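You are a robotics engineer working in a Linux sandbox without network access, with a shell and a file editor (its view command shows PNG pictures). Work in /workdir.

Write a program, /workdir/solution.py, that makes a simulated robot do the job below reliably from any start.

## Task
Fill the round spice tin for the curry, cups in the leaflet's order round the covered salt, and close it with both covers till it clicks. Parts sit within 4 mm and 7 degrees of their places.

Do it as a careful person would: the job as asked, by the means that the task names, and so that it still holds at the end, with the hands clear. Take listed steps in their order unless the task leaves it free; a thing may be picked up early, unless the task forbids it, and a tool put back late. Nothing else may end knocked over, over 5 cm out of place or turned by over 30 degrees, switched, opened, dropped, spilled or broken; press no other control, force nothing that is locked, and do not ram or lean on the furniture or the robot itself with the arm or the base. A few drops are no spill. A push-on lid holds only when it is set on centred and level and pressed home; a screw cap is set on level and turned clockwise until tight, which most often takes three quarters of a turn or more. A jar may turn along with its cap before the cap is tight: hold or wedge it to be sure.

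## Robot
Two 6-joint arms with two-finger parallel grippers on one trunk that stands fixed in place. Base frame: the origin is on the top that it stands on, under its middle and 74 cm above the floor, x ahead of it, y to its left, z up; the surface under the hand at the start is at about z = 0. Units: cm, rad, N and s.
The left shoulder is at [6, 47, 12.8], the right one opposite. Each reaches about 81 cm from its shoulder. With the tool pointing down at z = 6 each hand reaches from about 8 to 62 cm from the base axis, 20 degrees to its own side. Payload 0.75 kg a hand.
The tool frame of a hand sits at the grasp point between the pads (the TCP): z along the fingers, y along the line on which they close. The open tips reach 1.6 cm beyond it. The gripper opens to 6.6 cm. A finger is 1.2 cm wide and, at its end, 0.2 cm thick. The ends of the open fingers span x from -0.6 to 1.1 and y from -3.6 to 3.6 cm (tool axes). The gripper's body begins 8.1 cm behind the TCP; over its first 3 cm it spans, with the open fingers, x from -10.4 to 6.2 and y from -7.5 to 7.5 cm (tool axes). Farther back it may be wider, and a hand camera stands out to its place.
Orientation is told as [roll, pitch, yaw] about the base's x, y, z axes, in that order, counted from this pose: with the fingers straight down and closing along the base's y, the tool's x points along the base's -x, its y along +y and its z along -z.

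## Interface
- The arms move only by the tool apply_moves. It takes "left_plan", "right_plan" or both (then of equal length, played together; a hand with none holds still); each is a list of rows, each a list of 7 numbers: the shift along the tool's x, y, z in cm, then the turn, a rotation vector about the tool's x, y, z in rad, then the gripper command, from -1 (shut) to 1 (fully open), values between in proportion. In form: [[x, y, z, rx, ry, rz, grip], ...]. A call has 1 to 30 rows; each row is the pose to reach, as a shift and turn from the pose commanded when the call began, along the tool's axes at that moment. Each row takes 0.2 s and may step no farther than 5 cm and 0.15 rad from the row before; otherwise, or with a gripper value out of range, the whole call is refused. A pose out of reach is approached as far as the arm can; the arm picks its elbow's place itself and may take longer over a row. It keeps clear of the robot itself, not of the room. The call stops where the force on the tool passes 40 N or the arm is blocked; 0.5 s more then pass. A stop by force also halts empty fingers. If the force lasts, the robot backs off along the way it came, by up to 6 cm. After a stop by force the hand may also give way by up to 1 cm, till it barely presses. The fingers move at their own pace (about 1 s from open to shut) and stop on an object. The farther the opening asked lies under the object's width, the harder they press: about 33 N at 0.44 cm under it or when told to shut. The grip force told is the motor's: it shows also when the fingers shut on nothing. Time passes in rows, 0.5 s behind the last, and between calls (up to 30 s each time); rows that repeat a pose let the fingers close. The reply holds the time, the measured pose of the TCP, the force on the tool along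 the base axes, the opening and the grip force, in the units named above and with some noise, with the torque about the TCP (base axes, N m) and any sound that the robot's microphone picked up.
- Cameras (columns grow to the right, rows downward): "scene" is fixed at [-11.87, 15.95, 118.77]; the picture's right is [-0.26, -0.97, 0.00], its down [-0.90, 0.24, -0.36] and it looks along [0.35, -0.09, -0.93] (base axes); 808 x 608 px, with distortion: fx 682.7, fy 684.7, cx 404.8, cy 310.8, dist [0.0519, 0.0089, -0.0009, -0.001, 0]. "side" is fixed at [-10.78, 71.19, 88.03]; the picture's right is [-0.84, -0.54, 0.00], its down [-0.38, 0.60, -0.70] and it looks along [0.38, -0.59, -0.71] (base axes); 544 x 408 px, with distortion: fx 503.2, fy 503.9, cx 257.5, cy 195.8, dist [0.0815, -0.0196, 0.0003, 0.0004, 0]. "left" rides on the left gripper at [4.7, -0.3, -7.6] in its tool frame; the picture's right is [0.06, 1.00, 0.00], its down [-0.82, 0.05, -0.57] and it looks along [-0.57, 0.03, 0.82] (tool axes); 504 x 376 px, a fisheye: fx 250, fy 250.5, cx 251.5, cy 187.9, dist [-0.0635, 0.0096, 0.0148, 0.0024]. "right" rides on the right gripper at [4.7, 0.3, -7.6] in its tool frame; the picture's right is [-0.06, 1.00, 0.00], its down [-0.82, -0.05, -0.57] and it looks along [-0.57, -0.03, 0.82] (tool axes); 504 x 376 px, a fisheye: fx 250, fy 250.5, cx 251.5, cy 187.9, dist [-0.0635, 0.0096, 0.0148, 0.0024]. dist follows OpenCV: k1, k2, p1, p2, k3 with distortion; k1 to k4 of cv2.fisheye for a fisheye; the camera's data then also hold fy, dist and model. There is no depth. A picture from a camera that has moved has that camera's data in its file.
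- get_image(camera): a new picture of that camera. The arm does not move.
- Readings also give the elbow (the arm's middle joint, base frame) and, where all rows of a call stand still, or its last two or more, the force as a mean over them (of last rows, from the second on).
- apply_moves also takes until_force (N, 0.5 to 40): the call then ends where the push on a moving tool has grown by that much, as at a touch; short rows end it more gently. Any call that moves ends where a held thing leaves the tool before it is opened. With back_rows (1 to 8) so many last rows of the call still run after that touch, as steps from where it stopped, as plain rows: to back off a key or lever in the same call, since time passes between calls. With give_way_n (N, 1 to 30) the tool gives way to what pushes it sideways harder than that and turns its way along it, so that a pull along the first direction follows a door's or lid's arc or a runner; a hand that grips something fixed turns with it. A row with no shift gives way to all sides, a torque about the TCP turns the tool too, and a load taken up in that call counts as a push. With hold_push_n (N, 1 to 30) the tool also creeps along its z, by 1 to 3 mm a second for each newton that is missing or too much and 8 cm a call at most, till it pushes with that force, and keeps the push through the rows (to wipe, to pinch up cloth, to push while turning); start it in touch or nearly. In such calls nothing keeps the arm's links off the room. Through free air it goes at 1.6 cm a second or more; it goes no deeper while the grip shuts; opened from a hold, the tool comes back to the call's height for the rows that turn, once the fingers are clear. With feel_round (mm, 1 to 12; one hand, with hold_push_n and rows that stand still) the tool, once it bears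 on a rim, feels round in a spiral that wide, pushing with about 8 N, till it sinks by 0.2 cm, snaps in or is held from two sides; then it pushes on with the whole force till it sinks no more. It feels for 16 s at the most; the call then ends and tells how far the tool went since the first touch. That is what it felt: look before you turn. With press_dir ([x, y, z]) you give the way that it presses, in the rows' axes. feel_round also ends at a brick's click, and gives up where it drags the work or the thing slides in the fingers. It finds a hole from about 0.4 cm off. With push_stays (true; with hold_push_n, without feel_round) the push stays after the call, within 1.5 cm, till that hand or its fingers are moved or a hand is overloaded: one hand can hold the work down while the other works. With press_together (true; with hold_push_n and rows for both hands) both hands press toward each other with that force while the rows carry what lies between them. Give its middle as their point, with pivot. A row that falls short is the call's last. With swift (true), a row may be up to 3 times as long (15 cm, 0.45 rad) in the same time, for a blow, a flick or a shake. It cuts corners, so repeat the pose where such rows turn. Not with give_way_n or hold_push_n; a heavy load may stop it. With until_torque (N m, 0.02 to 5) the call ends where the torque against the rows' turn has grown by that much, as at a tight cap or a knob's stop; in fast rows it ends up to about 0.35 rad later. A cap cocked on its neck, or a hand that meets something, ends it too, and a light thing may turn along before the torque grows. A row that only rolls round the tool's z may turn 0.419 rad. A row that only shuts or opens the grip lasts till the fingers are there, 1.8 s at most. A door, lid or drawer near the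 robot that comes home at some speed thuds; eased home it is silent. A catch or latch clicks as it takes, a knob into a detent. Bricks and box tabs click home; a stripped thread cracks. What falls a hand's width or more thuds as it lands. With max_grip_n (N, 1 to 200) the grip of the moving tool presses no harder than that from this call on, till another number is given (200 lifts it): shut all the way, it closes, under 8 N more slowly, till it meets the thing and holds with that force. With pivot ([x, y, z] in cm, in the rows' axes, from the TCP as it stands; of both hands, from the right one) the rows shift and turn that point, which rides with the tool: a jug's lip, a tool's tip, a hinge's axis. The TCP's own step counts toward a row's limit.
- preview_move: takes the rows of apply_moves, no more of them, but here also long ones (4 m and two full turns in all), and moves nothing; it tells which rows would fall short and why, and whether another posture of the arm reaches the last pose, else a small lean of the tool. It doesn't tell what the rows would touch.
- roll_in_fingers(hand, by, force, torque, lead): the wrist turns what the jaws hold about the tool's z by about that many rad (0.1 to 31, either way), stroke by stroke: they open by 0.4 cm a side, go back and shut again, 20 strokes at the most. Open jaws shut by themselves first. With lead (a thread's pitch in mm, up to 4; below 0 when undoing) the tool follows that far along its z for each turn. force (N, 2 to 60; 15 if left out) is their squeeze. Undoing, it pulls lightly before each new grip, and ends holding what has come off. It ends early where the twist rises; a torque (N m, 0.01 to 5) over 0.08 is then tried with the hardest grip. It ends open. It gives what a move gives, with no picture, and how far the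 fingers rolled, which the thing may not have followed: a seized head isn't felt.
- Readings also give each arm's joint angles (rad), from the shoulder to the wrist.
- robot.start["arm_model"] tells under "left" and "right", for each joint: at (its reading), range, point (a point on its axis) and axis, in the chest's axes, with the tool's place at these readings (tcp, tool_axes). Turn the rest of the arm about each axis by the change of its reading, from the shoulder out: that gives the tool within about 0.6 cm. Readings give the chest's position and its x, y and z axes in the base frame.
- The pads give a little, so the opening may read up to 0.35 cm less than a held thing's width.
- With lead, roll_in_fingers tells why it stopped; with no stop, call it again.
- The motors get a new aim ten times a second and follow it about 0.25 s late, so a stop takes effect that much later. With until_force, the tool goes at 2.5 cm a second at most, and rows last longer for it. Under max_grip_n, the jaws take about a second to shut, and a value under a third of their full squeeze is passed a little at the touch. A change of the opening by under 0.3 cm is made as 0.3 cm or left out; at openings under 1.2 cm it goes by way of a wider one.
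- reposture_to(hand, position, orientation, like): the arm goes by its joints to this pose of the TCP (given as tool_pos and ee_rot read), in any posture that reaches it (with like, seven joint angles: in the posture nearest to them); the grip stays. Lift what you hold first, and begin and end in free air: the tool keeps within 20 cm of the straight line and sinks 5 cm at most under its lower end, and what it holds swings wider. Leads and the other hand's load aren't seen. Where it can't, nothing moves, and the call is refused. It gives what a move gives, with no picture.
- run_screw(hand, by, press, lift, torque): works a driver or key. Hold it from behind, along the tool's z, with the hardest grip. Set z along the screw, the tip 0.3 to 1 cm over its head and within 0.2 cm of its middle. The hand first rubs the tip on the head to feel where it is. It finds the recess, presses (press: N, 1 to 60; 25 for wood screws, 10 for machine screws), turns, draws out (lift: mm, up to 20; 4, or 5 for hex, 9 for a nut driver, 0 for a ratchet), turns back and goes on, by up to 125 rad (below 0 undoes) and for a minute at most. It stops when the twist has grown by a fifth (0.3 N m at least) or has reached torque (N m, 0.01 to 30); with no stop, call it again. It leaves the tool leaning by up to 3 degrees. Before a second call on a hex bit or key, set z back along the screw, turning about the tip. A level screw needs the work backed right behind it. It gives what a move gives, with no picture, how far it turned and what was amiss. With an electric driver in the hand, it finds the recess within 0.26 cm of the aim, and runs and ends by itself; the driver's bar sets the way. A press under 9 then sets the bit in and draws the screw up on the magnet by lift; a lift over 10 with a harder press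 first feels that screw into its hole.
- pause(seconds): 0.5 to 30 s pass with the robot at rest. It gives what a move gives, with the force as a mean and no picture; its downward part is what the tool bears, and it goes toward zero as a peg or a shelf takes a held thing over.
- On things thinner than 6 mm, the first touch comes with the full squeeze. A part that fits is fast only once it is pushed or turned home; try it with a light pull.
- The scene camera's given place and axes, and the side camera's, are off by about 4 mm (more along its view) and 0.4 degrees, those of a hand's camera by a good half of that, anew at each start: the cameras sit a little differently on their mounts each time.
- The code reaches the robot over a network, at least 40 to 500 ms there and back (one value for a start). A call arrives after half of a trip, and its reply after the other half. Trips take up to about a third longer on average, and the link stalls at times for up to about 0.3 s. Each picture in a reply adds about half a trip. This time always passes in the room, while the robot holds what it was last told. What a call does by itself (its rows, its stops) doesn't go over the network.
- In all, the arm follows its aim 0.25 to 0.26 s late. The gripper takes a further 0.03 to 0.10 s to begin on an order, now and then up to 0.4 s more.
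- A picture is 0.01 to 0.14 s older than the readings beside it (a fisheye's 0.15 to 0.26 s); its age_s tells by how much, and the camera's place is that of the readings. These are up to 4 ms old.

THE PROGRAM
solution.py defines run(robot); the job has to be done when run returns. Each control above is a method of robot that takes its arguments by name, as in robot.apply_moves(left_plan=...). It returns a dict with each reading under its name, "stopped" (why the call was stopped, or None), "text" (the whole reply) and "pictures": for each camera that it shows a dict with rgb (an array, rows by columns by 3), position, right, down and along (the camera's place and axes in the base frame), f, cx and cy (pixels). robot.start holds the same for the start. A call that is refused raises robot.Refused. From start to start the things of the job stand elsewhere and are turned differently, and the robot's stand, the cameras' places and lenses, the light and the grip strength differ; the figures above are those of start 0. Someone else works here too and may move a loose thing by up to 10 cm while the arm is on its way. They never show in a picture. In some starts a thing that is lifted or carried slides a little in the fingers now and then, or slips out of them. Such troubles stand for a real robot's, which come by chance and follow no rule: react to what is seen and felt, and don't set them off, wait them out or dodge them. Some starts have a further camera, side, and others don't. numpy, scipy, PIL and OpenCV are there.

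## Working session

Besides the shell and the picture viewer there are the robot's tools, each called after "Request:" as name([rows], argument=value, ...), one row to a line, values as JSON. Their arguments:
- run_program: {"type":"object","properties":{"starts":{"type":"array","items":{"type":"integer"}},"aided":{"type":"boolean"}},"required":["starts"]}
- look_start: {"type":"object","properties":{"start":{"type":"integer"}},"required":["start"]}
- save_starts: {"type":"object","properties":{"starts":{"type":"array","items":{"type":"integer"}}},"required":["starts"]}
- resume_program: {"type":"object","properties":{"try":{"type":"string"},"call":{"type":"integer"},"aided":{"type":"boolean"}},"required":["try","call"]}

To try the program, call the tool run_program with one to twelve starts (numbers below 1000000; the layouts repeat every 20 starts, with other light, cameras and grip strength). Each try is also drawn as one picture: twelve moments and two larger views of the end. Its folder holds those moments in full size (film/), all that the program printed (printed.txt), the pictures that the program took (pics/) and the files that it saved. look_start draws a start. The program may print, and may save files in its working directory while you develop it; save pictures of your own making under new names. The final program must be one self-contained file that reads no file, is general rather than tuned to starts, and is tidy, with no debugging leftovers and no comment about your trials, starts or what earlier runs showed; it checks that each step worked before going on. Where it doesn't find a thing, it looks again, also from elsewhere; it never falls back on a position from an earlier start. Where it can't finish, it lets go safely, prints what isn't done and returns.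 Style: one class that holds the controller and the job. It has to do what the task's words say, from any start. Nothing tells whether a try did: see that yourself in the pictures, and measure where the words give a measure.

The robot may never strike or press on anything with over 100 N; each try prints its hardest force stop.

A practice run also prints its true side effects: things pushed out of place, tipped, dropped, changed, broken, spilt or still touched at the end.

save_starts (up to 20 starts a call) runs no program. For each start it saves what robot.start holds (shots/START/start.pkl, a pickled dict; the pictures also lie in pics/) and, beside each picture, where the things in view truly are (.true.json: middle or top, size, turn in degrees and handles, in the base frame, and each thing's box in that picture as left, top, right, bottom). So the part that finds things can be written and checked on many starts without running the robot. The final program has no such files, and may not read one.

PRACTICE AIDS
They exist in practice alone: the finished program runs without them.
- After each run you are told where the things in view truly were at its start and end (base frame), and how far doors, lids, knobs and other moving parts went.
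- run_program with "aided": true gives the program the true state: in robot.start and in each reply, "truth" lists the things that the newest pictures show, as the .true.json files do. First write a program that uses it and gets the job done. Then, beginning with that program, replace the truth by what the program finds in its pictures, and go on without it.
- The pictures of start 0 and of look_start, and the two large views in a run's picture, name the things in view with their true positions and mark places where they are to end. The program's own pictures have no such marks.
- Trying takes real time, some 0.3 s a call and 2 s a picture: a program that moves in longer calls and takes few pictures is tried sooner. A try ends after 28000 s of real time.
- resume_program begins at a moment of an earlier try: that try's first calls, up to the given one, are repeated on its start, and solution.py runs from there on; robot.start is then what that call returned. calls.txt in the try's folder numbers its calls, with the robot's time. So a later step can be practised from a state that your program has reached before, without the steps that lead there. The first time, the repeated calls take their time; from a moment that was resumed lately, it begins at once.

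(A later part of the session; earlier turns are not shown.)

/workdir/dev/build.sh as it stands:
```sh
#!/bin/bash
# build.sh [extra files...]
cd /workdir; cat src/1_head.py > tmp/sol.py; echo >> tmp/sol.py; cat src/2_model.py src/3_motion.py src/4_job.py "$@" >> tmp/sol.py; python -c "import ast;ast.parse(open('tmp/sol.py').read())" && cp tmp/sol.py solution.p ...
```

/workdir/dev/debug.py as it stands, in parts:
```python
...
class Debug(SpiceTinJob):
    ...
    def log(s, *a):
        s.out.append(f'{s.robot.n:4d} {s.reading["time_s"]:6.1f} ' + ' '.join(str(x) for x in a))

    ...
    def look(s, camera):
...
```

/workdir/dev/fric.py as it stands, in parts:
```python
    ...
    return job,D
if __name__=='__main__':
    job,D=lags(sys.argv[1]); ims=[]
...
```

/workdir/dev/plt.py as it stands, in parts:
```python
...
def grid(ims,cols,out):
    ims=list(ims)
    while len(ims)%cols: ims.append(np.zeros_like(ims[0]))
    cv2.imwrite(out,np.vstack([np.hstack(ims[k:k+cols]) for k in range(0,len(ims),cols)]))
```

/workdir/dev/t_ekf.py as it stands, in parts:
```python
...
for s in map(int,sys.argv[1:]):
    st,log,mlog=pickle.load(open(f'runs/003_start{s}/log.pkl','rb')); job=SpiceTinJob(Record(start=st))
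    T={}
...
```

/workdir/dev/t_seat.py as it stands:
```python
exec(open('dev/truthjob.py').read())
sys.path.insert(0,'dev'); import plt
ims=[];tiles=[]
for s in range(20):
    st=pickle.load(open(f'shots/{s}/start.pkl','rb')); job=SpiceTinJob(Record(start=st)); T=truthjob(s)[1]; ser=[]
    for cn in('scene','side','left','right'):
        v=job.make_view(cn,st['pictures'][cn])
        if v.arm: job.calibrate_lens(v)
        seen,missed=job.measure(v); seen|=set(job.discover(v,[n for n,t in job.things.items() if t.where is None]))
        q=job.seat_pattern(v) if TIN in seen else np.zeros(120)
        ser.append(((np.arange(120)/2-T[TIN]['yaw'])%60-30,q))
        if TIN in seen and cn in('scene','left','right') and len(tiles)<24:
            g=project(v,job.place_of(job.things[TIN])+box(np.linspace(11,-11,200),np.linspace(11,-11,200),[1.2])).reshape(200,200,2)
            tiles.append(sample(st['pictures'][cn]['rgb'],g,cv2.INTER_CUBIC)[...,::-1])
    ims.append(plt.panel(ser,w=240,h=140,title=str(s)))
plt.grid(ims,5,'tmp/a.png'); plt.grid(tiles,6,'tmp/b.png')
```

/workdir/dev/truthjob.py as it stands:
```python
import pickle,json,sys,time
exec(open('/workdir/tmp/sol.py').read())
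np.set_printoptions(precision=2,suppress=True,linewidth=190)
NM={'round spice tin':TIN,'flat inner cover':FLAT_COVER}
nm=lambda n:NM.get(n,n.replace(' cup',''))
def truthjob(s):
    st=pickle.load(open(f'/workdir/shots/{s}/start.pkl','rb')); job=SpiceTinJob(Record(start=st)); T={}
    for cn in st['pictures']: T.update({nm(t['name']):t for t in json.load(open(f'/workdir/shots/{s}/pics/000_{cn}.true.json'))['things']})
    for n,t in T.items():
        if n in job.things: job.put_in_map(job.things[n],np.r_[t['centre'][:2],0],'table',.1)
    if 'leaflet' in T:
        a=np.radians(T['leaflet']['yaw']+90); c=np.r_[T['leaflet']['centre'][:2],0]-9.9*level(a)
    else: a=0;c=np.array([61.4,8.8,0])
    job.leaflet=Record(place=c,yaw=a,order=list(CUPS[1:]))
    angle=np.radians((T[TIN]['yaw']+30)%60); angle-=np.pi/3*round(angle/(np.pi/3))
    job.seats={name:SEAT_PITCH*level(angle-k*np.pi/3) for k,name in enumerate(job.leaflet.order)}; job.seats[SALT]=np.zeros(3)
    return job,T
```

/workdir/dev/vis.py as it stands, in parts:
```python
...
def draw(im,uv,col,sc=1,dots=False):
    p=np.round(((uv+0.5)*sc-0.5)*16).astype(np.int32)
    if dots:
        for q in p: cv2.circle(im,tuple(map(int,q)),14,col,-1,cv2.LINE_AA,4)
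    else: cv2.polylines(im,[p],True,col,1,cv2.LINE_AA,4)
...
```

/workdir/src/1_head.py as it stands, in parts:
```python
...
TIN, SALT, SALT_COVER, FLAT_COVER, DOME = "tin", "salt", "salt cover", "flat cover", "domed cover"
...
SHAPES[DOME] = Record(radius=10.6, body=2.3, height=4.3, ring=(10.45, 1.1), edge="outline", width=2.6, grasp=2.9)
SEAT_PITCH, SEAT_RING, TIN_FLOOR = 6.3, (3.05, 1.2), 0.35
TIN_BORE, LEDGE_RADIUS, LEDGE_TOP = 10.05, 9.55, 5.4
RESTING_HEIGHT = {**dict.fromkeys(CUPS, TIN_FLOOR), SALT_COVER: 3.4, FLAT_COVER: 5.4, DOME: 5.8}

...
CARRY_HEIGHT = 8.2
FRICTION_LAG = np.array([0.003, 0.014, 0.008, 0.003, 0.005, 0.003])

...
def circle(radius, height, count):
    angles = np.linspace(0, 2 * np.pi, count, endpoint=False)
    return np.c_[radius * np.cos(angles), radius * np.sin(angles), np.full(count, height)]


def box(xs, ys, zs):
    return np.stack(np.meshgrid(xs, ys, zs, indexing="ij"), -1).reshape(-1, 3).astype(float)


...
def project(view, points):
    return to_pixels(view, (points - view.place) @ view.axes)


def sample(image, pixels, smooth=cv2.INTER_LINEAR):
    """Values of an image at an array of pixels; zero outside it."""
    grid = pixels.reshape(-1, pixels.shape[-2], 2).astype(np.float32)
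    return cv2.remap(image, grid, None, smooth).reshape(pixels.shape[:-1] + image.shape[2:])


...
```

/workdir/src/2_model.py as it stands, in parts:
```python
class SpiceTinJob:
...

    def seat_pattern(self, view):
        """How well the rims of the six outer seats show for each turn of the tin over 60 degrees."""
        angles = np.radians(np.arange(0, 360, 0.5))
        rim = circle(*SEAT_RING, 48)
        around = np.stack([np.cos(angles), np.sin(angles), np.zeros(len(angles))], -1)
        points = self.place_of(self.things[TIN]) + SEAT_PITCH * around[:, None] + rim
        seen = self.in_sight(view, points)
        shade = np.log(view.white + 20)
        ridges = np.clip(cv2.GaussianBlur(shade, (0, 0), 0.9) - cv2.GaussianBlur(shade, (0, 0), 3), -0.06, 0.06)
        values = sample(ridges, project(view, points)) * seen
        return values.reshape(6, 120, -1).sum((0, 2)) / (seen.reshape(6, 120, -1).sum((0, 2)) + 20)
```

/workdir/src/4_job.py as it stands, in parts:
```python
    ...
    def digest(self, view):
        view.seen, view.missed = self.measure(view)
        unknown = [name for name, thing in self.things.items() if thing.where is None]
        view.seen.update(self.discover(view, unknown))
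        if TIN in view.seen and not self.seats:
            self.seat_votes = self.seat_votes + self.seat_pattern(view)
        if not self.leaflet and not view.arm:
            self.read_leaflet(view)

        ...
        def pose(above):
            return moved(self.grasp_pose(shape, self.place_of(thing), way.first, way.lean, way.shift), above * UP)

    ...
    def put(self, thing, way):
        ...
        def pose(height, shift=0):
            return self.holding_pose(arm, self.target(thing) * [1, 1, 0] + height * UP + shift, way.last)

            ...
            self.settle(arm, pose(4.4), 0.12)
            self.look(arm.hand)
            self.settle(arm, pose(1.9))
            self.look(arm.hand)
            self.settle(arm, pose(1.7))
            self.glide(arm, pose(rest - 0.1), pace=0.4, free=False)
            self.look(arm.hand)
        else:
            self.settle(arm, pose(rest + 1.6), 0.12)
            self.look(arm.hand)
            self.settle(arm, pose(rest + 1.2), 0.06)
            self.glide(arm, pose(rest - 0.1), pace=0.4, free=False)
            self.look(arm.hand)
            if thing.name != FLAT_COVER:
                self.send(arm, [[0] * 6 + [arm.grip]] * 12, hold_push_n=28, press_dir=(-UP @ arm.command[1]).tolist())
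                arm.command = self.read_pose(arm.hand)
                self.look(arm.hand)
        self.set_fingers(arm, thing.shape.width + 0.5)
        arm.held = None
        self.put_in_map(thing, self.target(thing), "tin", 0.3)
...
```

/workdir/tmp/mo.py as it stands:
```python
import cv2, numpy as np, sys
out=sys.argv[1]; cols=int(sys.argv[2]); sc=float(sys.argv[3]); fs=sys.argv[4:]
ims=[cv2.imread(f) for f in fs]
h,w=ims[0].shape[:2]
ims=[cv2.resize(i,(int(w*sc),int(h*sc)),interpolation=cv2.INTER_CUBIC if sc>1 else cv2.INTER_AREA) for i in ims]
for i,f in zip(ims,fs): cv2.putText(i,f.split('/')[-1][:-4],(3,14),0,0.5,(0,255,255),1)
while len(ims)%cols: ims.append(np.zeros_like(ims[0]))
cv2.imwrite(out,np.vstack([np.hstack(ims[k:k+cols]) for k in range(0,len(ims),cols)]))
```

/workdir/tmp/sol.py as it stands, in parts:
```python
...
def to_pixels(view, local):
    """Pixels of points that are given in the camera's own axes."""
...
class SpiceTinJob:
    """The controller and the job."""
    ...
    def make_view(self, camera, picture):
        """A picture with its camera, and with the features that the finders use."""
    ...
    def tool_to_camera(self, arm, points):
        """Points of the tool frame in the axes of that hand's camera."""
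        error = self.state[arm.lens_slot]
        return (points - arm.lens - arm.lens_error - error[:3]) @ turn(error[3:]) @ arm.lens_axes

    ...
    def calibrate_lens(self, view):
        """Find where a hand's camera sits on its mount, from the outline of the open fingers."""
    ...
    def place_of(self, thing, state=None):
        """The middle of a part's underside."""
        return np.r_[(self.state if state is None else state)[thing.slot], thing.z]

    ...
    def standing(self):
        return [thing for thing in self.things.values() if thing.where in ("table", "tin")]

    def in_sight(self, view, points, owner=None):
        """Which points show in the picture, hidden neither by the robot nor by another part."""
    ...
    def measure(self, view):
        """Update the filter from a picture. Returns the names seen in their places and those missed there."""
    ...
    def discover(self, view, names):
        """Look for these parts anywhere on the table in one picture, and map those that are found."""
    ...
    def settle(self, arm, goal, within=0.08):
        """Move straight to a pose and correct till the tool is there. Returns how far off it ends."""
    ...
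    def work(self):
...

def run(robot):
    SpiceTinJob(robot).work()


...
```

View /workdir/tmp/a.png

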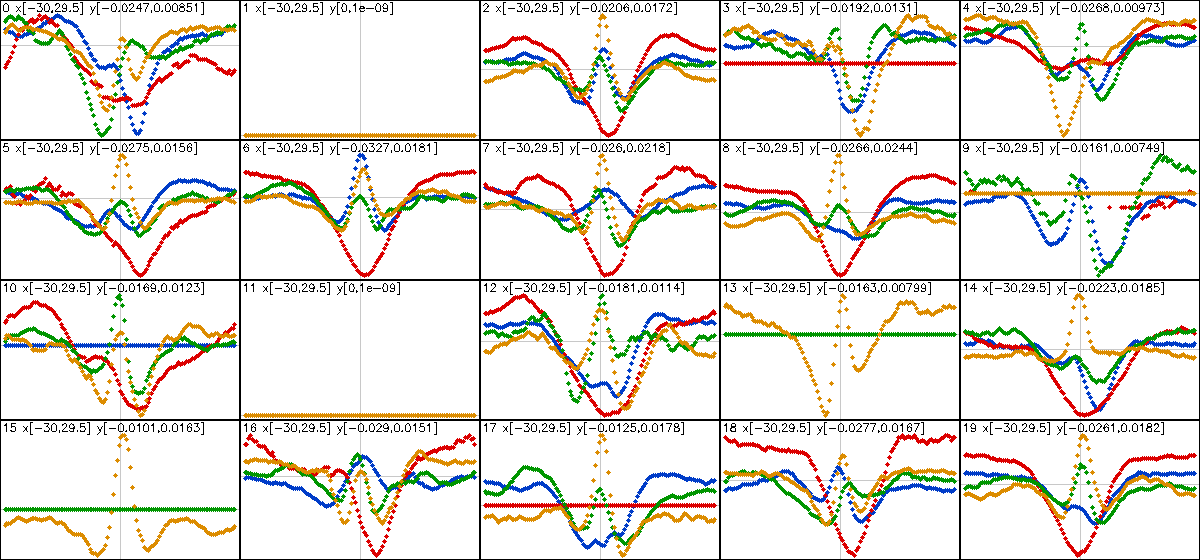

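View /workdir/tmp/b.png

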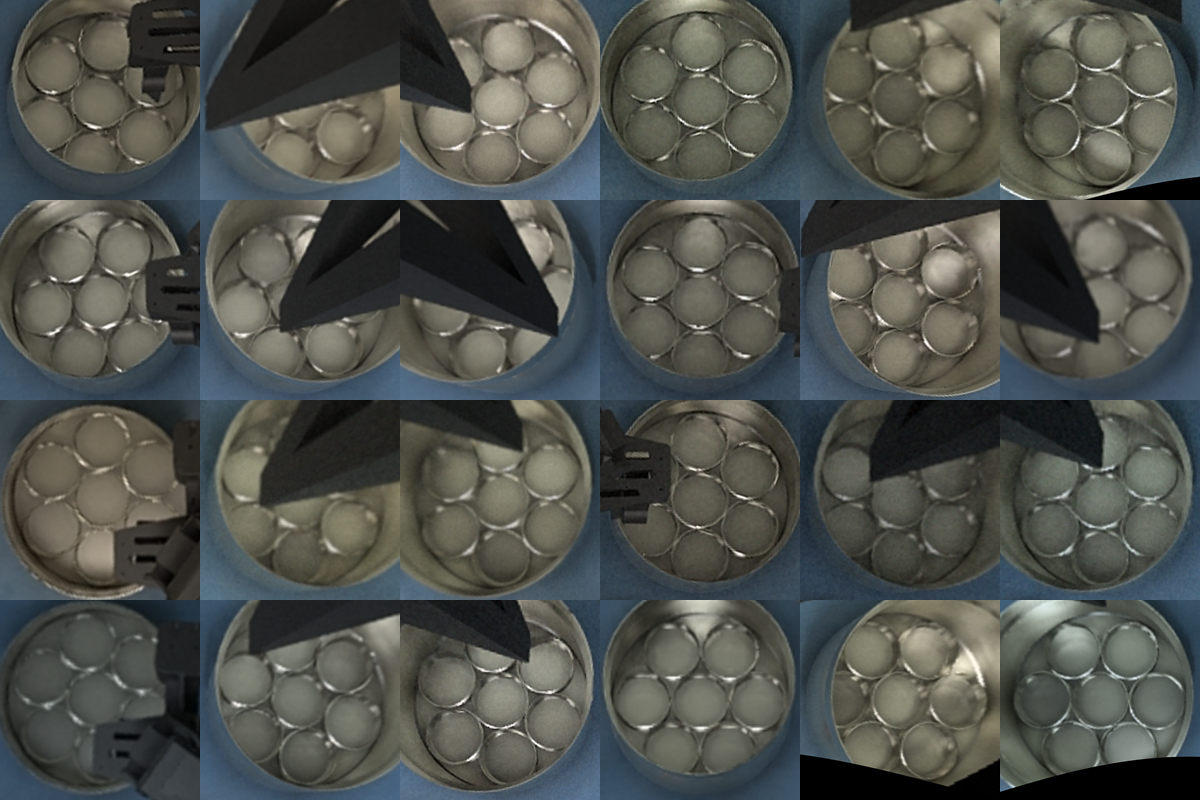

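```bash
cd /workdir; cat > dev/t_seat2.py <<'E'
exec(open('dev/truthjob.py').read())
sys.path.insert(0,'dev'); import plt, os
if not os.path.exists('tmp/seatviews.pkl'):
    V=[]
    def add(job,v,yaw,tag):
        o=dict(yaw=yaw,tag=tag,dist=np.linalg.norm(v.place-job.place_of(job.things[TIN])),elev=v.place[2])
        for z in(.6,.9,1.2):
            P=job.place_of(job.things[TIN])+box(np.linspace(-10,10,201),np.linspace(-10,10,201),[z]).reshape(201,201,3)
            o[z]=(sample(v.white,project(v,P),cv2.INTER_CUBIC).astype(np.float16),job.in_sight(v,P))
        V.append(o)
    for s in range(20):
        st=pickle.load(open(f'shots/{s}/start.pkl','rb')); job=SpiceTinJob(Record(start=st)); T=truthjob(s)[1]
        L=[(st,cn,st['pictures'][cn]) for cn in('scene','side','left','right')]
        if s in(0,2,18): L+=[(last,cam,r['pictures'][cam]) for tag,cam,r,last in pickle.load(open(f'runs/003_start{s}/log.pkl','rb'))[1]]
        for k,(rd,cn,pic) in enumerate(L):
            job.reading=rd; v=job.make_view(cn,pic)
            if v.arm and k<4: job.calibrate_lens(v)
            seen,missed=job.measure(v); seen|=set(job.discover(v,[n for n,t in job.things.items() if t.where is None]))
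            if TIN in seen: add(job,v,T[TIN]['yaw'],cn if not v.arm else 'hand0' if k<4 else 'hand')
    pickle.dump(V,open('tmp/seatviews.pkl','wb'))
V=pickle.load(open('tmp/seatviews.pkl','rb'))
ang=np.radians(np.arange(0,360,.5)); cen=6.3*np.c_[np.cos(ang),np.sin(ang)]
def score(o,z,sig,c,radii):
    im,ok=o[z]; L=cv2.GaussianBlur(np.log(np.maximum(im.astype(np.float32),0)+20),(0,0),sig)
    gx,gy=np.gradient(L); g=gx+1j*gy; e=g*g/(abs(g)**2+c*c)*ok
    d=circle(1,0,48)[:,:2]; D=np.tile(d,(len(radii),1)); rim=D*np.repeat(radii,48)[:,None]
    px=((cen[:,None]+rim)*10+100)[...,::-1]
    E=sample(np.dstack([e.real,e.imag,ok]).astype(np.float32),px); w=(D[:,0]+1j*D[:,1])**2
    val=E[...,0]*w.real+E[...,1]*w.imag
    return val.reshape(6,120,-1).sum((0,2))/(E[...,2].reshape(6,120,-1).sum((0,2))+30*len(radii)),E[...,2].mean()
for z,sig,c,radii in [(.9,1,.01,[2.7,2.85,3,3.15]),(.9,1,.02,[2.7,2.85,3,3.15]),(.9,1.5,.01,[2.7,2.85,3,3.15]),(.6,1,.015,[2.7,2.85,3,3.15]),(1.2,1,.015,[2.7,2.85,3,3.15]),(.9,1,.015,[2.8,2.95]),(.6,1,.015,[2.75,2.9]),(.9,.7,.02,[2.6,2.7,2.85,3,3.15,3.25])]:
    R={}
    for o in V:
        q,vis=score(o,z,sig,c,radii)
        if vis>.3: R.setdefault(o['tag'],[]).append((q.argmax()/2-o['yaw'])%60-30)
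    print(z,sig,c,radii,' | '.join(f'{k} n{len(v)} med {np.median(v):.1f} p80 {np.percentile(np.abs(v),80):.1f} max {np.abs(v).max():.1f}' for k,v in R.items()))
E
python dev/t_seat2.py
```

```text
0.9 1 0.01 [2.7, 2.85, 3, 3.15] scene n35 med 1.0 p80 2.1 max 4.0 | hand0 n29 med 1.0 p80 3.5 max 6.0 | hand n146 med 0.5 p80 3.5 max 6.0 | side n9 med 1.5 p80 3.5 max 3.5
0.9 1 0.02 [2.7, 2.85, 3, 3.15] scene n35 med 0.5 p80 1.1 max 3.0 | hand0 n29 med 0.0 p80 2.5 max 5.5 | hand n146 med 0.5 p80 3.0 max 5.5 | side n9 med 1.5 p80 3.5 max 3.5
0.9 1.5 0.01 [2.7, 2.85, 3, 3.15] scene n35 med 1.5 p80 3.6 max 4.5 | hand0 n29 med 1.0 p80 4.5 max 6.0 | hand n146 med 1.0 p80 4.5 max 6.5 | side n9 med 1.0 p80 3.7 max 5.0
0.6 1 0.015 [2.7, 2.85, 3, 3.15] scene n35 med 0.5 p80 1.0 max 3.0 | hand0 n29 med 0.5 p80 2.4 max 6.5 | hand n146 med 0.0 p80 3.5 max 12.0 | side n9 med 1.0 p80 3.2 max 5.0
1.2 1 0.015 [2.7, 2.85, 3, 3.15] scene n35 med 1.0 p80 1.6 max 3.5 | hand0 n29 med 0.0 p80 1.5 max 3.0 | hand n146 med 0.5 p80 2.0 max 4.5 | side n9 med 0.5 p80 2.7 max 3.0
0.9 1 0.015 [2.8, 2.95] scene n35 med 2.5 p80 3.1 max 4.0 | hand0 n29 med -2.0 p80 4.0 max 6.5 | hand n146 med 1.5 p80 4.5 max 6.5 | side n9 med 2.0 p80 4.0 max 6.0
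0.6 1 0.015 [2.75, 2.9] scene n35 med 0.0 p80 1.6 max 3.5 | hand0 n29 med -0.5 p80 1.0 max 7.0 | hand n145 med 0.0 p80 1.5 max 12.0 | side n9 med 0.0 p80 1.0 max 3.0
0.9 0.7 0.02 [2.6, 2.7, 2.85, 3, 3.15, 3.25] scene n35 med 0.0 p80 0.6 max 2.0 | hand0 n29 med 0.0 p80 1.5 max 2.0 | hand n146 med 0.5 p80 2.0 max 5.0 | side n9 med 1.5 p80 2.9 max 3.5
```

```bash
cd /workdir; python - <<'E'
s=open('dev/t_seat2.py').read()
s=s[:s.index('for z,sig,c,radii in')]+'''
def ridge(o,z,r,s1,s2,clip):
    im,ok=o[z]; L=np.log(np.maximum(im.astype(np.float32),0)+20); H=np.clip(cv2.GaussianBlur(L,(0,0),s1)-cv2.GaussianBlur(L,(0,0),s2),-clip,clip)*ok
    px=((cen[:,None]+circle(r,0,48)[:,:2])*10+100)[...,::-1]; E=sample(np.dstack([H,ok,ok]).astype(np.float32),px)
    q=E[...,0].reshape(6,120,-1).sum((0,2))/(E[...,1].reshape(6,120,-1).sum((0,2))+30)
    return q/clip
W=np.arange(2.55,3.4,.1)
C=[score(o,1.2,.7,.02,W) for o in V]
def rep(name,f):
    R={}
    for o,(q,vis) in zip(V,C):
        if vis>.3: R.setdefault(o['tag'],[]).append((f(o,q).argmax()/2-o['yaw'])%60-30)
    print(name,' | '.join(f'{k} mean {np.mean(v):.1f} p80 {np.percentile(np.abs(v),80):.1f} max {np.abs(v).max():.1f}' for k,v in R.items()))
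rep('coarse',lambda o,q:q)
for r in(3.0,3.05,3.1,3.15):
  for s1,s2 in((.6,1.5),(1,2.5)):
    for w in(1,): rep(f'{r} {s1} {s2} {w}',lambda o,q:q+w*ridge(o,1.2,r,s1,s2,.04))
'''
open('dev/t_seat3.py','w').write(s)
E
python dev/t_seat3.py
```

```text
coarse scene mean 0.5 p80 1.5 max 3.0 | hand0 mean 0.2 p80 1.0 max 1.5 | hand mean 0.4 p80 1.5 max 6.5 | side mean 0.7 p80 2.0 max 3.0
3.0 0.6 1.5 1 scene mean 0.3 p80 0.5 max 3.5 | hand0 mean 0.0 p80 1.0 max 1.5 | hand mean 0.2 p80 0.5 max 1.5 | side mean 1.1 p80 2.2 max 9.0
3.0 1 2.5 1 scene mean 0.4 p80 0.5 max 4.0 | hand0 mean 0.1 p80 1.0 max 1.5 | hand mean 0.1 p80 1.0 max 3.0 | side mean 0.3 p80 4.2 max 9.0
3.05 0.6 1.5 1 scene mean 0.2 p80 0.5 max 3.0 | hand0 mean 0.1 p80 0.5 max 1.5 | hand mean 0.1 p80 0.5 max 1.0 | side mean 1.1 p80 2.4 max 8.5
3.05 1 2.5 1 scene mean 0.1 p80 1.0 max 2.0 | hand0 mean 0.1 p80 1.0 max 1.5 | hand mean 0.1 p80 0.5 max 2.5 | side mean 0.3 p80 4.2 max 9.0
3.1 0.6 1.5 1 scene mean 0.2 p80 0.5 max 3.0 | hand0 mean 0.1 p80 0.5 max 1.5 | hand mean 0.2 p80 0.5 max 1.5 | side mean 0.9 p80 2.4 max 8.5
3.1 1 2.5 1 scene mean 0.1 p80 0.5 max 2.5 | hand0 mean 0.0 p80 0.5 max 1.5 | hand mean 0.1 p80 0.5 max 1.5 | side mean -0.1 p80 6.1 max 8.5
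3.15 0.6 1.5 1 scene mean 0.1 p80 1.0 max 3.0 | hand0 mean 0.1 p80 0.5 max 1.5 | hand mean 0.1 p80 0.5 max 1.5 | side mean -0.2 p80 2.6 max 4.5
3.15 1 2.5 1 scene mean -0.1 p80 1.0 max 3.0 | hand0 mean 0.1 p80 0.5 max 1.5 | hand mean 0.1 p80 1.0 max 2.5 | side mean -1.1 p80 8.1 max 10.0
```

```bash
cd /workdir; python - <<'E'
s=open('src/2_model.py').read()
a=s.index('    def seat_pattern(')
s=s[:a]+'''    def seat_pattern(self, view):
        """How well the rims of the six outer seats show for each half degree that the tin may be turned."""
        steps = np.linspace(-10, 10, 201)
        points = self.place_of(self.things[TIN]) + box(steps, steps, [SEAT_HEIGHT]).reshape(201, 201, 3)
        shown = self.in_sight(view, points)
        shade = np.log(np.maximum(sample(view.white, project(view, points), cv2.INTER_CUBIC), 0) + 20)
        sharp = cv2.GaussianBlur(shade, (0, 0), 0.65)
        along_x, along_y = np.gradient(sharp)
        edges = (along_x + 1j * along_y) ** 2 / (along_x ** 2 + along_y ** 2 + 0.02 ** 2)
        ridges = np.clip((sharp - cv2.GaussianBlur(shade, (0, 0), 1.5)) / 0.04, -1, 1)
        features = np.float32(np.dstack([edges.real, edges.imag, ridges, shown]) * shown[..., None])
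        rays, centres = circle(1, 0, 48), circle(SEAT_PITCH, 0, 720)[:, None]

        def on_rims(radius):
            return sample(features, 100 + 10 * (centres + radius * rays)[..., 1::-1])

        band, crest = np.mean([on_rims(radius) for radius in np.arange(2.55, 3.4, 0.1)], 0), on_rims(SEAT_RADIUS)
        radial = (rays[:, 0] + 1j * rays[:, 1]) ** 2
        score = band[..., 0] * radial.real + band[..., 1] * radial.imag + crest[..., 2]
        counts = band[..., 3].reshape(6, 120, -1).sum((0, 2))
        return score.reshape(6, 120, -1).sum((0, 2)) / (counts + 30) * (counts.mean() / 288) ** 2
'''
open('src/2_model.py','w').write(s)
s=open('src/1_head.py').read()
s=s.replace("SEAT_PITCH, SEAT_RING, TIN_FLOOR = 6.3, (3.05, 1.2), 0.35","SEAT_PITCH, SEAT_RADIUS, SEAT_HEIGHT, TIN_FLOOR = 6.3, 3.07, 1.2, 0.4")
s=s.replace("SALT_COVER: 3.4, FLAT_COVER: 5.4, DOME: 5.8","SALT_COVER: 3.3, FLAT_COVER: 5.75, DOME: 5.8")
s=s.replace("[0.003, 0.014, 0.008, 0.003, 0.005, 0.003]","[0.0015, 0.012, 0.006, 0.002, 0.003, 0.002]")
open('src/1_head.py','w').write(s)
s=open('src/4_job.py').read()
s=s.replace("if TIN in view.seen and not self.seats:","if TIN in view.seen and view.arm and not self.seats:")
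s=s.replace('''            self.settle(arm, pose(rest + 1.6), 0.12)
            self.look(arm.hand)
            self.settle(arm, pose(rest + 1.2), 0.06)
''','''            self.settle(arm, pose(rest + 2), 0.12)
            self.look(arm.hand)
            self.settle(arm, pose(rest + 1.8), 0.08)
''')
open('src/4_job.py','w').write(s)
E
dev/build.sh dev/debug.py; python dev/t_seat.py
```

```text
(no output)
```

Request:
run_program(starts=[8,2], aided=true)

```text
start 8: the program ran to its end; ended at 37 s after 20 calls; force stops 0; side effects: none; picture: runs/006_start8/film.png
truly, at the start (base frame, cm): round spice tin middle [31.8, 1.6, 3.3], turned 180.0 degrees; salt cup middle [20.9, -19.7, 1.7], turned -106.0 degrees; turmeric cup middle [13.6, 7.6, 1.7], turned -177.0 degrees; mustard seed cup middle [39.1, -14.7, 1.7], turned -59.0 degrees; chilli powder cup middle [22.8, 18.6, 1.7], turned -112.0 degrees; curry leaf cup middle [-3.6, 33.3, 1.7], turned -150.0 degrees; split gram cup middle [10.9, -0.6, 1.7], turned 111.0 degrees; cumin cup middle [20.3, 37.6, 1.7], turned -104.0 degrees; flat inner cover middle [39.1, 28.3, 0.9], turned -82.0 degrees; salt cover middle [20.5, -33.9, 1.0], turned 120.0 degrees; domed cover middle [39.5, -35.2, 2.1], turned -86.0 degrees; leaflet middle [62.3, 2.1, 13.3], turned -88.0 degrees
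truly, at the end (base frame, cm): round spice tin middle [31.8, 1.6, 3.3], turned 180.0 degrees; salt cup middle [12.0, -21.4, 1.7], turned -104.0 degrees; turmeric cup middle [13.6, 7.6, 1.7], turned -177.0 degrees; mustard seed cup middle [39.1, -14.7, 1.7], turned -59.0 degrees; chilli powder cup middle [22.8, 18.6, 1.7], turned -112.0 degrees; curry leaf cup middle [-3.6, 33.3, 1.7], turned -150.0 degrees; split gram cup middle [10.9, -0.6, 1.7], turned 111.0 degrees; cumin cup middle [20.3, 37.6, 1.7], turned -104.0 degrees; flat inner cover middle [39.1, 28.3, 0.9], turned -82.0 degrees; salt cover middle [20.5, -33.9, 1.0], turned 120.0 degrees; domed cover middle [39.5, -35.2, 2.1], turned -86.0 degrees
.py", line 1142, in run
    job.work()
    ~~~~~~~~^^
  File "solution.py", line 1053, in work
    self.pick(thing, way)
    ~~~~~~~~~^^^^^^^^^^^^
  File "solution.py", line 1128, in pick
    return super().pick(thing, way)
           ~~~~~~~~~~~~^^^^^^^^^^^^
  File "solution.py", line 984, in pick
    self.spot(arm, thing)
    ~~~~~~~~~^^^^^^^^^^^^
  File "solution.py", line 969, in spot
    raise Trouble(f"the {thing.name} is not where it was")
<run_path>.Trouble: the salt is not where it was

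calls 20 time 37.2 cpu 2

start 2: the program ran to its end; ended at 32 s after 18 calls; force stops 0; side effects: none; picture: runs/006_start2/film.png
truly, at the start (base frame, cm): round spice tin middle [32.9, -5.2, 3.3], turned -88.0 degrees; salt cup middle [14.3, -1.5, 1.7], turned -59.0 degrees; turmeric cup middle [27.1, 11.0, 1.7], turned 6.0 degrees; mustard seed cup middle [12.2, -12.2, 1.7], turned 172.0 degrees; chilli powder cup middle [49.3, 8.8, 1.7], turned 158.0 degrees; curry leaf cup middle [21.3, 29.0, 1.7], turned 40.0 degrees; split gram cup middle [30.9, -24.2, 1.7], turned -89.0 degrees; cumin cup middle [9.9, 25.0, 1.7], turned 171.0 degrees; flat inner cover middle [45.9, 33.5, 0.9], turned 180.0 degrees; salt cover middle [44.6, -23.9, 1.0], turned 169.0 degrees; domed cover middle [39.3, -43.2, 2.1], turned 79.0 degrees; leaflet middle [67.7, -10.9, 13.3], turned -92.0 degrees
truly, at the end (base frame, cm): round spice tin middle [32.9, -5.2, 3.3], turned -88.0 degrees; salt cup middle [14.3, -1.5, 1.7], turned -59.0 degrees; turmeric cup middle [27.1, 11.0, 1.7], turned 6.0 degrees; mustard seed cup middle [12.2, -12.2, 1.7], turned 172.0 degrees; chilli powder cup middle [49.3, 8.8, 1.7], turned 158.0 degrees; curry leaf cup middle [21.3, 29.0, 1.7], turned 40.0 degrees; split gram cup middle [30.9, -24.2, 1.7], turned -89.0 degrees; cumin cup middle [9.9, 25.0, 1.7], turned 171.0 degrees; flat inner cover middle [45.9, 33.5, 0.9], turned 180.0 degrees; salt cover middle [44.6, -23.9, 1.0], turned 169.0 degrees; domed cover middle [39.3, -43.2, 2.1], turned 79.0 degrees
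.py", line 1142, in run
    job.work()
    ~~~~~~~~^^
  File "solution.py", line 1053, in work
    self.pick(thing, way)
    ~~~~~~~~~^^^^^^^^^^^^
  File "solution.py", line 1128, in pick
    return super().pick(thing, way)
           ~~~~~~~~~~~~^^^^^^^^^^^^
  File "solution.py", line 986, in pick
    self.spot(arm, thing)
    ~~~~~~~~~^^^^^^^^^^^^
  File "solution.py", line 969, in spot
    raise Trouble(f"the {thing.name} is not where it was")
<run_path>.Trouble: the salt is not where it was

calls 18 time 31.6 cpu 2
```

```bash
cd /workdir; tail -22 runs/006_start8/log.txt | head -9 | cut -c1-170; grep -n -B7 Traceback runs/006_start2/log.txt | cut -c1-170
cat > dev/replay.py <<'E'
"""replay.py RUNDIR [call numbers to draw...]: feeds the recorded replies to the current (or own, with OWN=1) program; draws overlays"""
import sys,os,pickle
run=sys.argv[1]; want=[int(x) for x in sys.argv[2:]]
exec(open(run+'/solution.py' if os.environ.get('OWN') else '/workdir/tmp/sol.py').read().replace('def run(robot)','def run_(robot)'))
sys.path.insert(0,'/workdir/dev'); import plt
class End(BaseException): pass
class Replay:
    class Refused(Exception): pass
    def __init__(s): s.start,s.calls=pickle.load(open(run+'/rec.pkl','rb')); s.n=0; s.last=s.start
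    def __getattr__(s,name):
        def call(**kw):
            if s.n>=len(s.calls) or (want and s.n>=max(want)): raise End()
            nm_,k,r=s.calls[s.n]
            if nm_!=name or k.get('camera')!=kw.get('camera'): print('diverged at',s.n+1,nm_,name); raise End()
            s.n+=1; r=dict(r); r['pictures']={c:{**p,'rgb':cv2.imdecode(p['rgb'],-1)} for c,p in r['pictures'].items()}; s.last=r
            return r
        return call
ims=[]
def overlay(job,v,tag):
    S=int(os.environ.get('S',2)); rgb=job.robot.last['pictures'][v.camera]['rgb']
    im=cv2.resize(np.ascontiguousarray(rgb[...,::-1]),None,fx=S,fy=S,interpolation=cv2.INTER_CUBIC)
    im=(255*(im/255)**.75).astype(np.uint8)
    def dots(px,col):
        for p in px: cv2.circle(im,(int((p[0]+.5)*S),int((p[1]+.5)*S)),1,col,-1)
    for t in job.standing():
        P=job.place_of(t)+circle(*t.shape.ring,48); px=project(v,P); ok=job.in_sight(v,P,t)
        dots(px[ok],(0,255,0) if t.name in v.seen else (0,0,255) if t.name in v.missed else (255,255,0))
    if v.arm and v.arm.held:
        h=v.arm.held; dots(to_pixels(v,job.tool_to_camera(v.arm,h.offset+circle(*h.thing.shape.ring,48)@h.axes.T)),(255,0,255))
    im=cv2.resize(im,(504*S,376*S)); cv2.putText(im,tag,(3,16),0,.6,(0,255,255),1); ims.append(im)
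class R(Debug):
    def look(s,camera,*a,**k):
        v=super().look(camera,*a,**k)
        if s.robot.n in want: overlay(s,v,str(s.robot.n)); print(s.out[-1])
        return v
if __name__=='__main__':
    job=R(Replay()); job.out=[]
    try: job.work()
    except End: pass
    except Exception: print(traceback.format_exc()[-400:])
    open('/workdir/tmp/replay.txt','w').write('\n'.join(job.out)+'\n')
    if ims: plt.grid(ims,min(len(ims),int(os.environ.get('C',2))),'/workdir/tmp/a.png')
E
python dev/replay.py runs/006_start2 13 15 16 17 18
```

```text
  16   32.3   move r 3 by [-0.13  0.    0.15] err [-0.17  0.02 -0.16] [ 0.   0.3 -0. ] F [ 3.  6. -1.] op 6.59 b [-2 -2 -1  0  2 -2]
  17   33.9   move r 3 by [ 0.17 -0.02  0.16] err [-0.03 -0.17  0.07] [-0.3 -0.1 -0. ] F [ 1.  1. -4.] op 6.59 b [-3  2 -3  6 -3 -7]
  18   35.6   move r 3 by [ 0.03  0.17 -0.07] err [0.08 0.14 0.13] [ 0.5 -0.3  0.1] F [-2. -2.  1.] op 6.59 b [-3  6 -3  6  4 -5]
  19   37.2   move r 3 by [-0.08 -0.14 -0.13] err [0.06 0.01 0.01] [ 0.2  0.  -0.3] F [-2. -4. -0.] op 6.59 b [ 0  7 -3  4  6 -5]
  20   37.2  look right 1 missed {'salt'} inn [ 0.    0.01 -0.04]
  20   37.2 Traceback (most recent call last):
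  File "solution.py", line 1142, in run
    job.work()
    ~~~~~~~~^^
13-  12   22.6  look right 4  inn [-0.01 -0.06 -0.02]
14-  13   25.5   move r 6 by [-0.12  0.13 -5.57] err [ 0.04 -0.03  0.09] [-0.1 -0.3 -0.1] F [0. 1. 2.] op 6.59 b [ -2  -5   0  15  -4 -10]
15-  14   25.5  look right 4  inn [ 0.03  0.03 -0.02]
16-  15   28.0   move r 4 by [-0.07  0.   -2.47] err [0.09 0.07 0.03] [ 0.1 -0.1  0. ] F [0. 2. 3.] op 6.59 b [-1 -6  2 16 -4 -9]
17-  16   29.8   move r 3 by [-0.09 -0.07 -0.03] err [ 0.01 -0.09 -0.16] [-0.2 -0.1  0.1] F [1. 3. 1.] op 6.59 b [-2 -8 -1 19 -1 -9]
18-  17   31.6   move r 3 by [-0.01  0.09  0.16] err [-0.07 -0.01 -0.  ] [-0.   0.5 -0.3] F [-1. -4. -2.] op 6.59 b [ 1 -8  0  9 -4 -8]
19-  18   31.6  look right 2 missed {'salt'} inn [ 0.01 -0.   -0.01]
20:  18   31.6 Traceback (most recent call last):
  18   31.6  look right 2 missed {'salt'} inn [ 0.01 -0.   -0.01]
Traceback (most recent call last):
  File "/workdir/dev/replay.py", line 38, in <module>
    try: job.work()
         ~~~~~~~~^^
  File "<string>", line 1053, in work
  File "<string>", line 1128, in pick
  File "<string>", line 986, in pick
  File "<string>", line 969, in spot
Trouble: the salt is not where it was
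```

View /workdir/tmp/a.png

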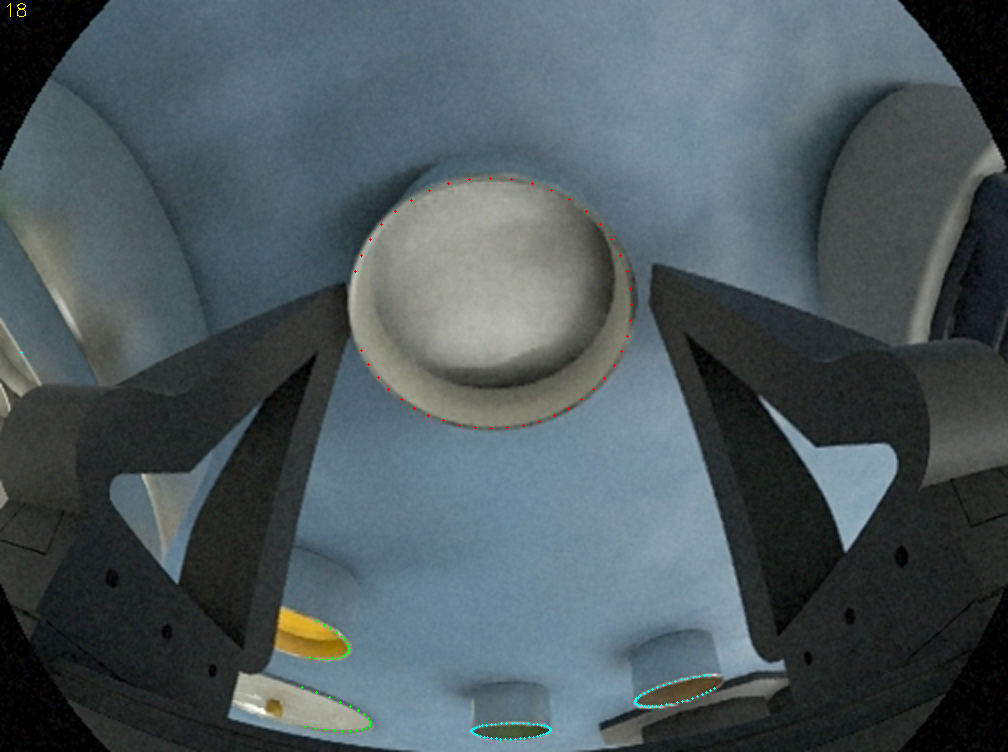

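```bash
cd /workdir; grep -A70 "PICK flat" runs/005_start8/log.txt | grep -E "HELD|fingers|PUT|PICK" | cut -c1-200;  cd runs/005_start8/pics; ls *.png | tr '\n' ' ' | cut -c1-1500
```

```text
 381  605.8 PICK flat cover [39.08 28.13  0.  ] left cost 0.0 lean 0 shift 0.00 head -30
 391  626.0   fingers 0 -> 1.7 18.2 shift [-0.12 -0.06 -0.2 ]
 392  626.0  look left 0  inn [0. 0. 0.] HELD 1.00 off [ 0.25 -0.03  2.17] at [39.02 28.03 -0.  ] tilt [ 0.6 -0.2] true [39.0, 28.2] [0.0, 1.7] 0
 394  628.2  look left 0  inn [0.   0.   0.01] HELD 1.00 off [ 0.28 -0.03  2.17] at [39.05 28.14  1.9 ] tilt [ 0.7 -0.3] true [39.0, 28.3] [1.8, 3.7] 0
 396  631.0  look left 0  inn [0.01 0.01 0.01] HELD 0.93 off [-0.31 -0.02  2.25] at [39.68 28.    8.35] tilt [ 4.4 -2.5] true [39.1, 28.4] [8.3, 10.3] 1
 396  631.0 PUT flat cover [31.69  1.51  5.4 ] head -61
 398  634.9  look left 1  inn [0.03 0.01 0.07] HELD 1.00 off [ 0.36 -0.1   2.18] at [31.31  2.11  8.35] tilt [-3.7  4.5] true [31.4, 2.2] [7.0, 11.3] 6
 405  645.2  look left 1  inn [-0.   -0.01  0.02] HELD 1.00 off [0.26 0.26 2.09] at [32.01  1.86  6.89] tilt [2.2 0.3] true [31.8, 1.8] [6.5, 8.6] 1
 413  657.5  look left 1  inn [ 0. -0.  0.] HELD 0.94 off [-0.46  0.87  1.43] at [32.6   1.28  6.91] tilt [ 5.8 -2.3] true [31.5, 1.5] [4.7, 9.3] 6
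 414  660.4   fingers 1.9 -> 1.89 1.1 shift [ 0.33  0.18 -0.01]
 417  663.9 PICK domed cover [ 39.41 -35.22   0.  ] right cost 0.2 lean 5 shift 0.00 head 19
 435  696.5   fingers 0 -> 2.85 16.4 shift [-0.08 -0.05 -0.08]
 436  696.5  look right 0  inn [ 0.  0. -0.] HELD 0.98 off [ 0.11 -0.12  4.  ] at [ 39.63 -35.23   0.06] tilt [ 1.  -0.3] true [39.5, -35.2] [0.0, 4.3] 0
 438  699.1  look right 0  inn [ 0.01  0.   -0.01] HELD 0.98 off [ 0.18 -0.07  4.  ] at [ 39.26 -35.06   1.74] tilt [1.2 0.1] true [39.2, -35.0] [1.6, 6.1] 1
 440  701.8  look right 0  inn [ 0.02  0.01 -0.01] HELD 0.97 off [ 0.25 -0.04  3.95] at [ 39.55 -35.2    8.29] tilt [ 0.2 -0.1] true [39.6, -35.1] [8.1, 12.6] 1
 440  701.8 PUT domed cover [31.72  1.54  5.8 ] head 62
 442  706.8  look right 0  inn [ 0.04  0.02 -0.03] HELD 1.00 off [-0.02 -0.18  3.98] at [31.93  1.74  6.94] tilt [3.2 1.1] true [31.8, 1.5] [6.4, 11.8] 2
000_left.png 000_right.png 000_scene.png 000_side.png 004_scene.png 005_side.png 006_left.png 007_right.png 010_left.png 012_left.png 016_right.png 020_right.png 029_right.png 031_right.png 033_right.png 036_right.png 038_right.png 043_right.png 052_right.png 062_right.png 067_right.png 071_left.png 074_left.png 082_left.png 085_left.png 087_left.png 089_left.png 092_left.png 102_left.png 107_left.png 116_left.png 121_left.png 123_left.png 131_left.png 139_left.png 142_left.png 144_left.png 146_left.png 148_left.png 156_left.png 164_left.png 170_left.png 174_left.png 178_right.png 186_right.png 189_right.png 191_right.png 193_right.png 195_right.png 198_right.png 207_right.png 215_right.png 224_right.png 228_right.png 232_left.png 239_left.png 247_left.png 249_left.png 251_left.png 253_left.png 256_left.png 266_left.png 274_left.png 280_left.png 285_left.png 287_left.png 290_left.png 296_left.png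 299_left.png 301_left.png 303_left.png 305_left.png 316_left.png 323_left.png 332_left.png 336_left.png 338_left.png 340_left.png 346_left.png 349_left.png 351_left.png 353_left.png 355_left.png 365_left.png 372_left.png 380_left.png 384_left.png 388_right.png 392_right.png 398_right.png 400_right.png 402_right.png 404_right.png 407_right.png 412_right.png 420_right.png 422_right.png 426_right.png 430_left.png 433_left.png 436_left.png 438_left.png 440_left.png 442_left.png 444_left.png 452_left.png 460_left.png 464_left.png 467_right.png 475_right.png 482_right.png 484_right.png 486
```

```bash
cd /workdir; grep -E "fingers 0" runs/005_start8/log.txt | cut -c1-60 | tr '\n' ';'; cd runs/005_start8/pics; python ../../../tmp/mo.py ../../../tmp/a.png 3 1.1 043_right.png 052_right.png 164_left.png 215_right.png 323_left.png 372_left.png 407_right.png 412_right.png 426_right.png 442_left.png 444_left.png 452_left.png
```

```text
  24   43.6   fingers 0 -> 5.55 18.4 shift [0.05 0.1  0.06];  67  111.7   fingers 0 -> 5.4 18.3 shift [-0.03  0.05  0.02; 116  188.6   fingers 0 -> 5.4 18.0 shift [ 0.08 -0.02  0.07; 160  260.6   fingers 0 -> 5.4 17.0 shift [-0.02 -0.02 -0.12; 213  345.3   fingers 0 -> 5.48 18.5 shift [-0.04 -0.05  0.0; 259  414.9   fingers 0 -> 5.48 17.9 shift [-0.04  0.04 -0. ; 306  487.9   fingers 0 -> 5.51 18.3 shift [ 0.07 -0.03  0.0; 355  567.6   fingers 0 -> 1.26 16.6 shift [0.08 0.06 0.01]; 391  626.0   fingers 0 -> 1.7 18.2 shift [-0.12 -0.06 -0.2 ; 435  696.5   fingers 0 -> 2.85 16.4 shift [-0.08 -0.05 -0.0;
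```

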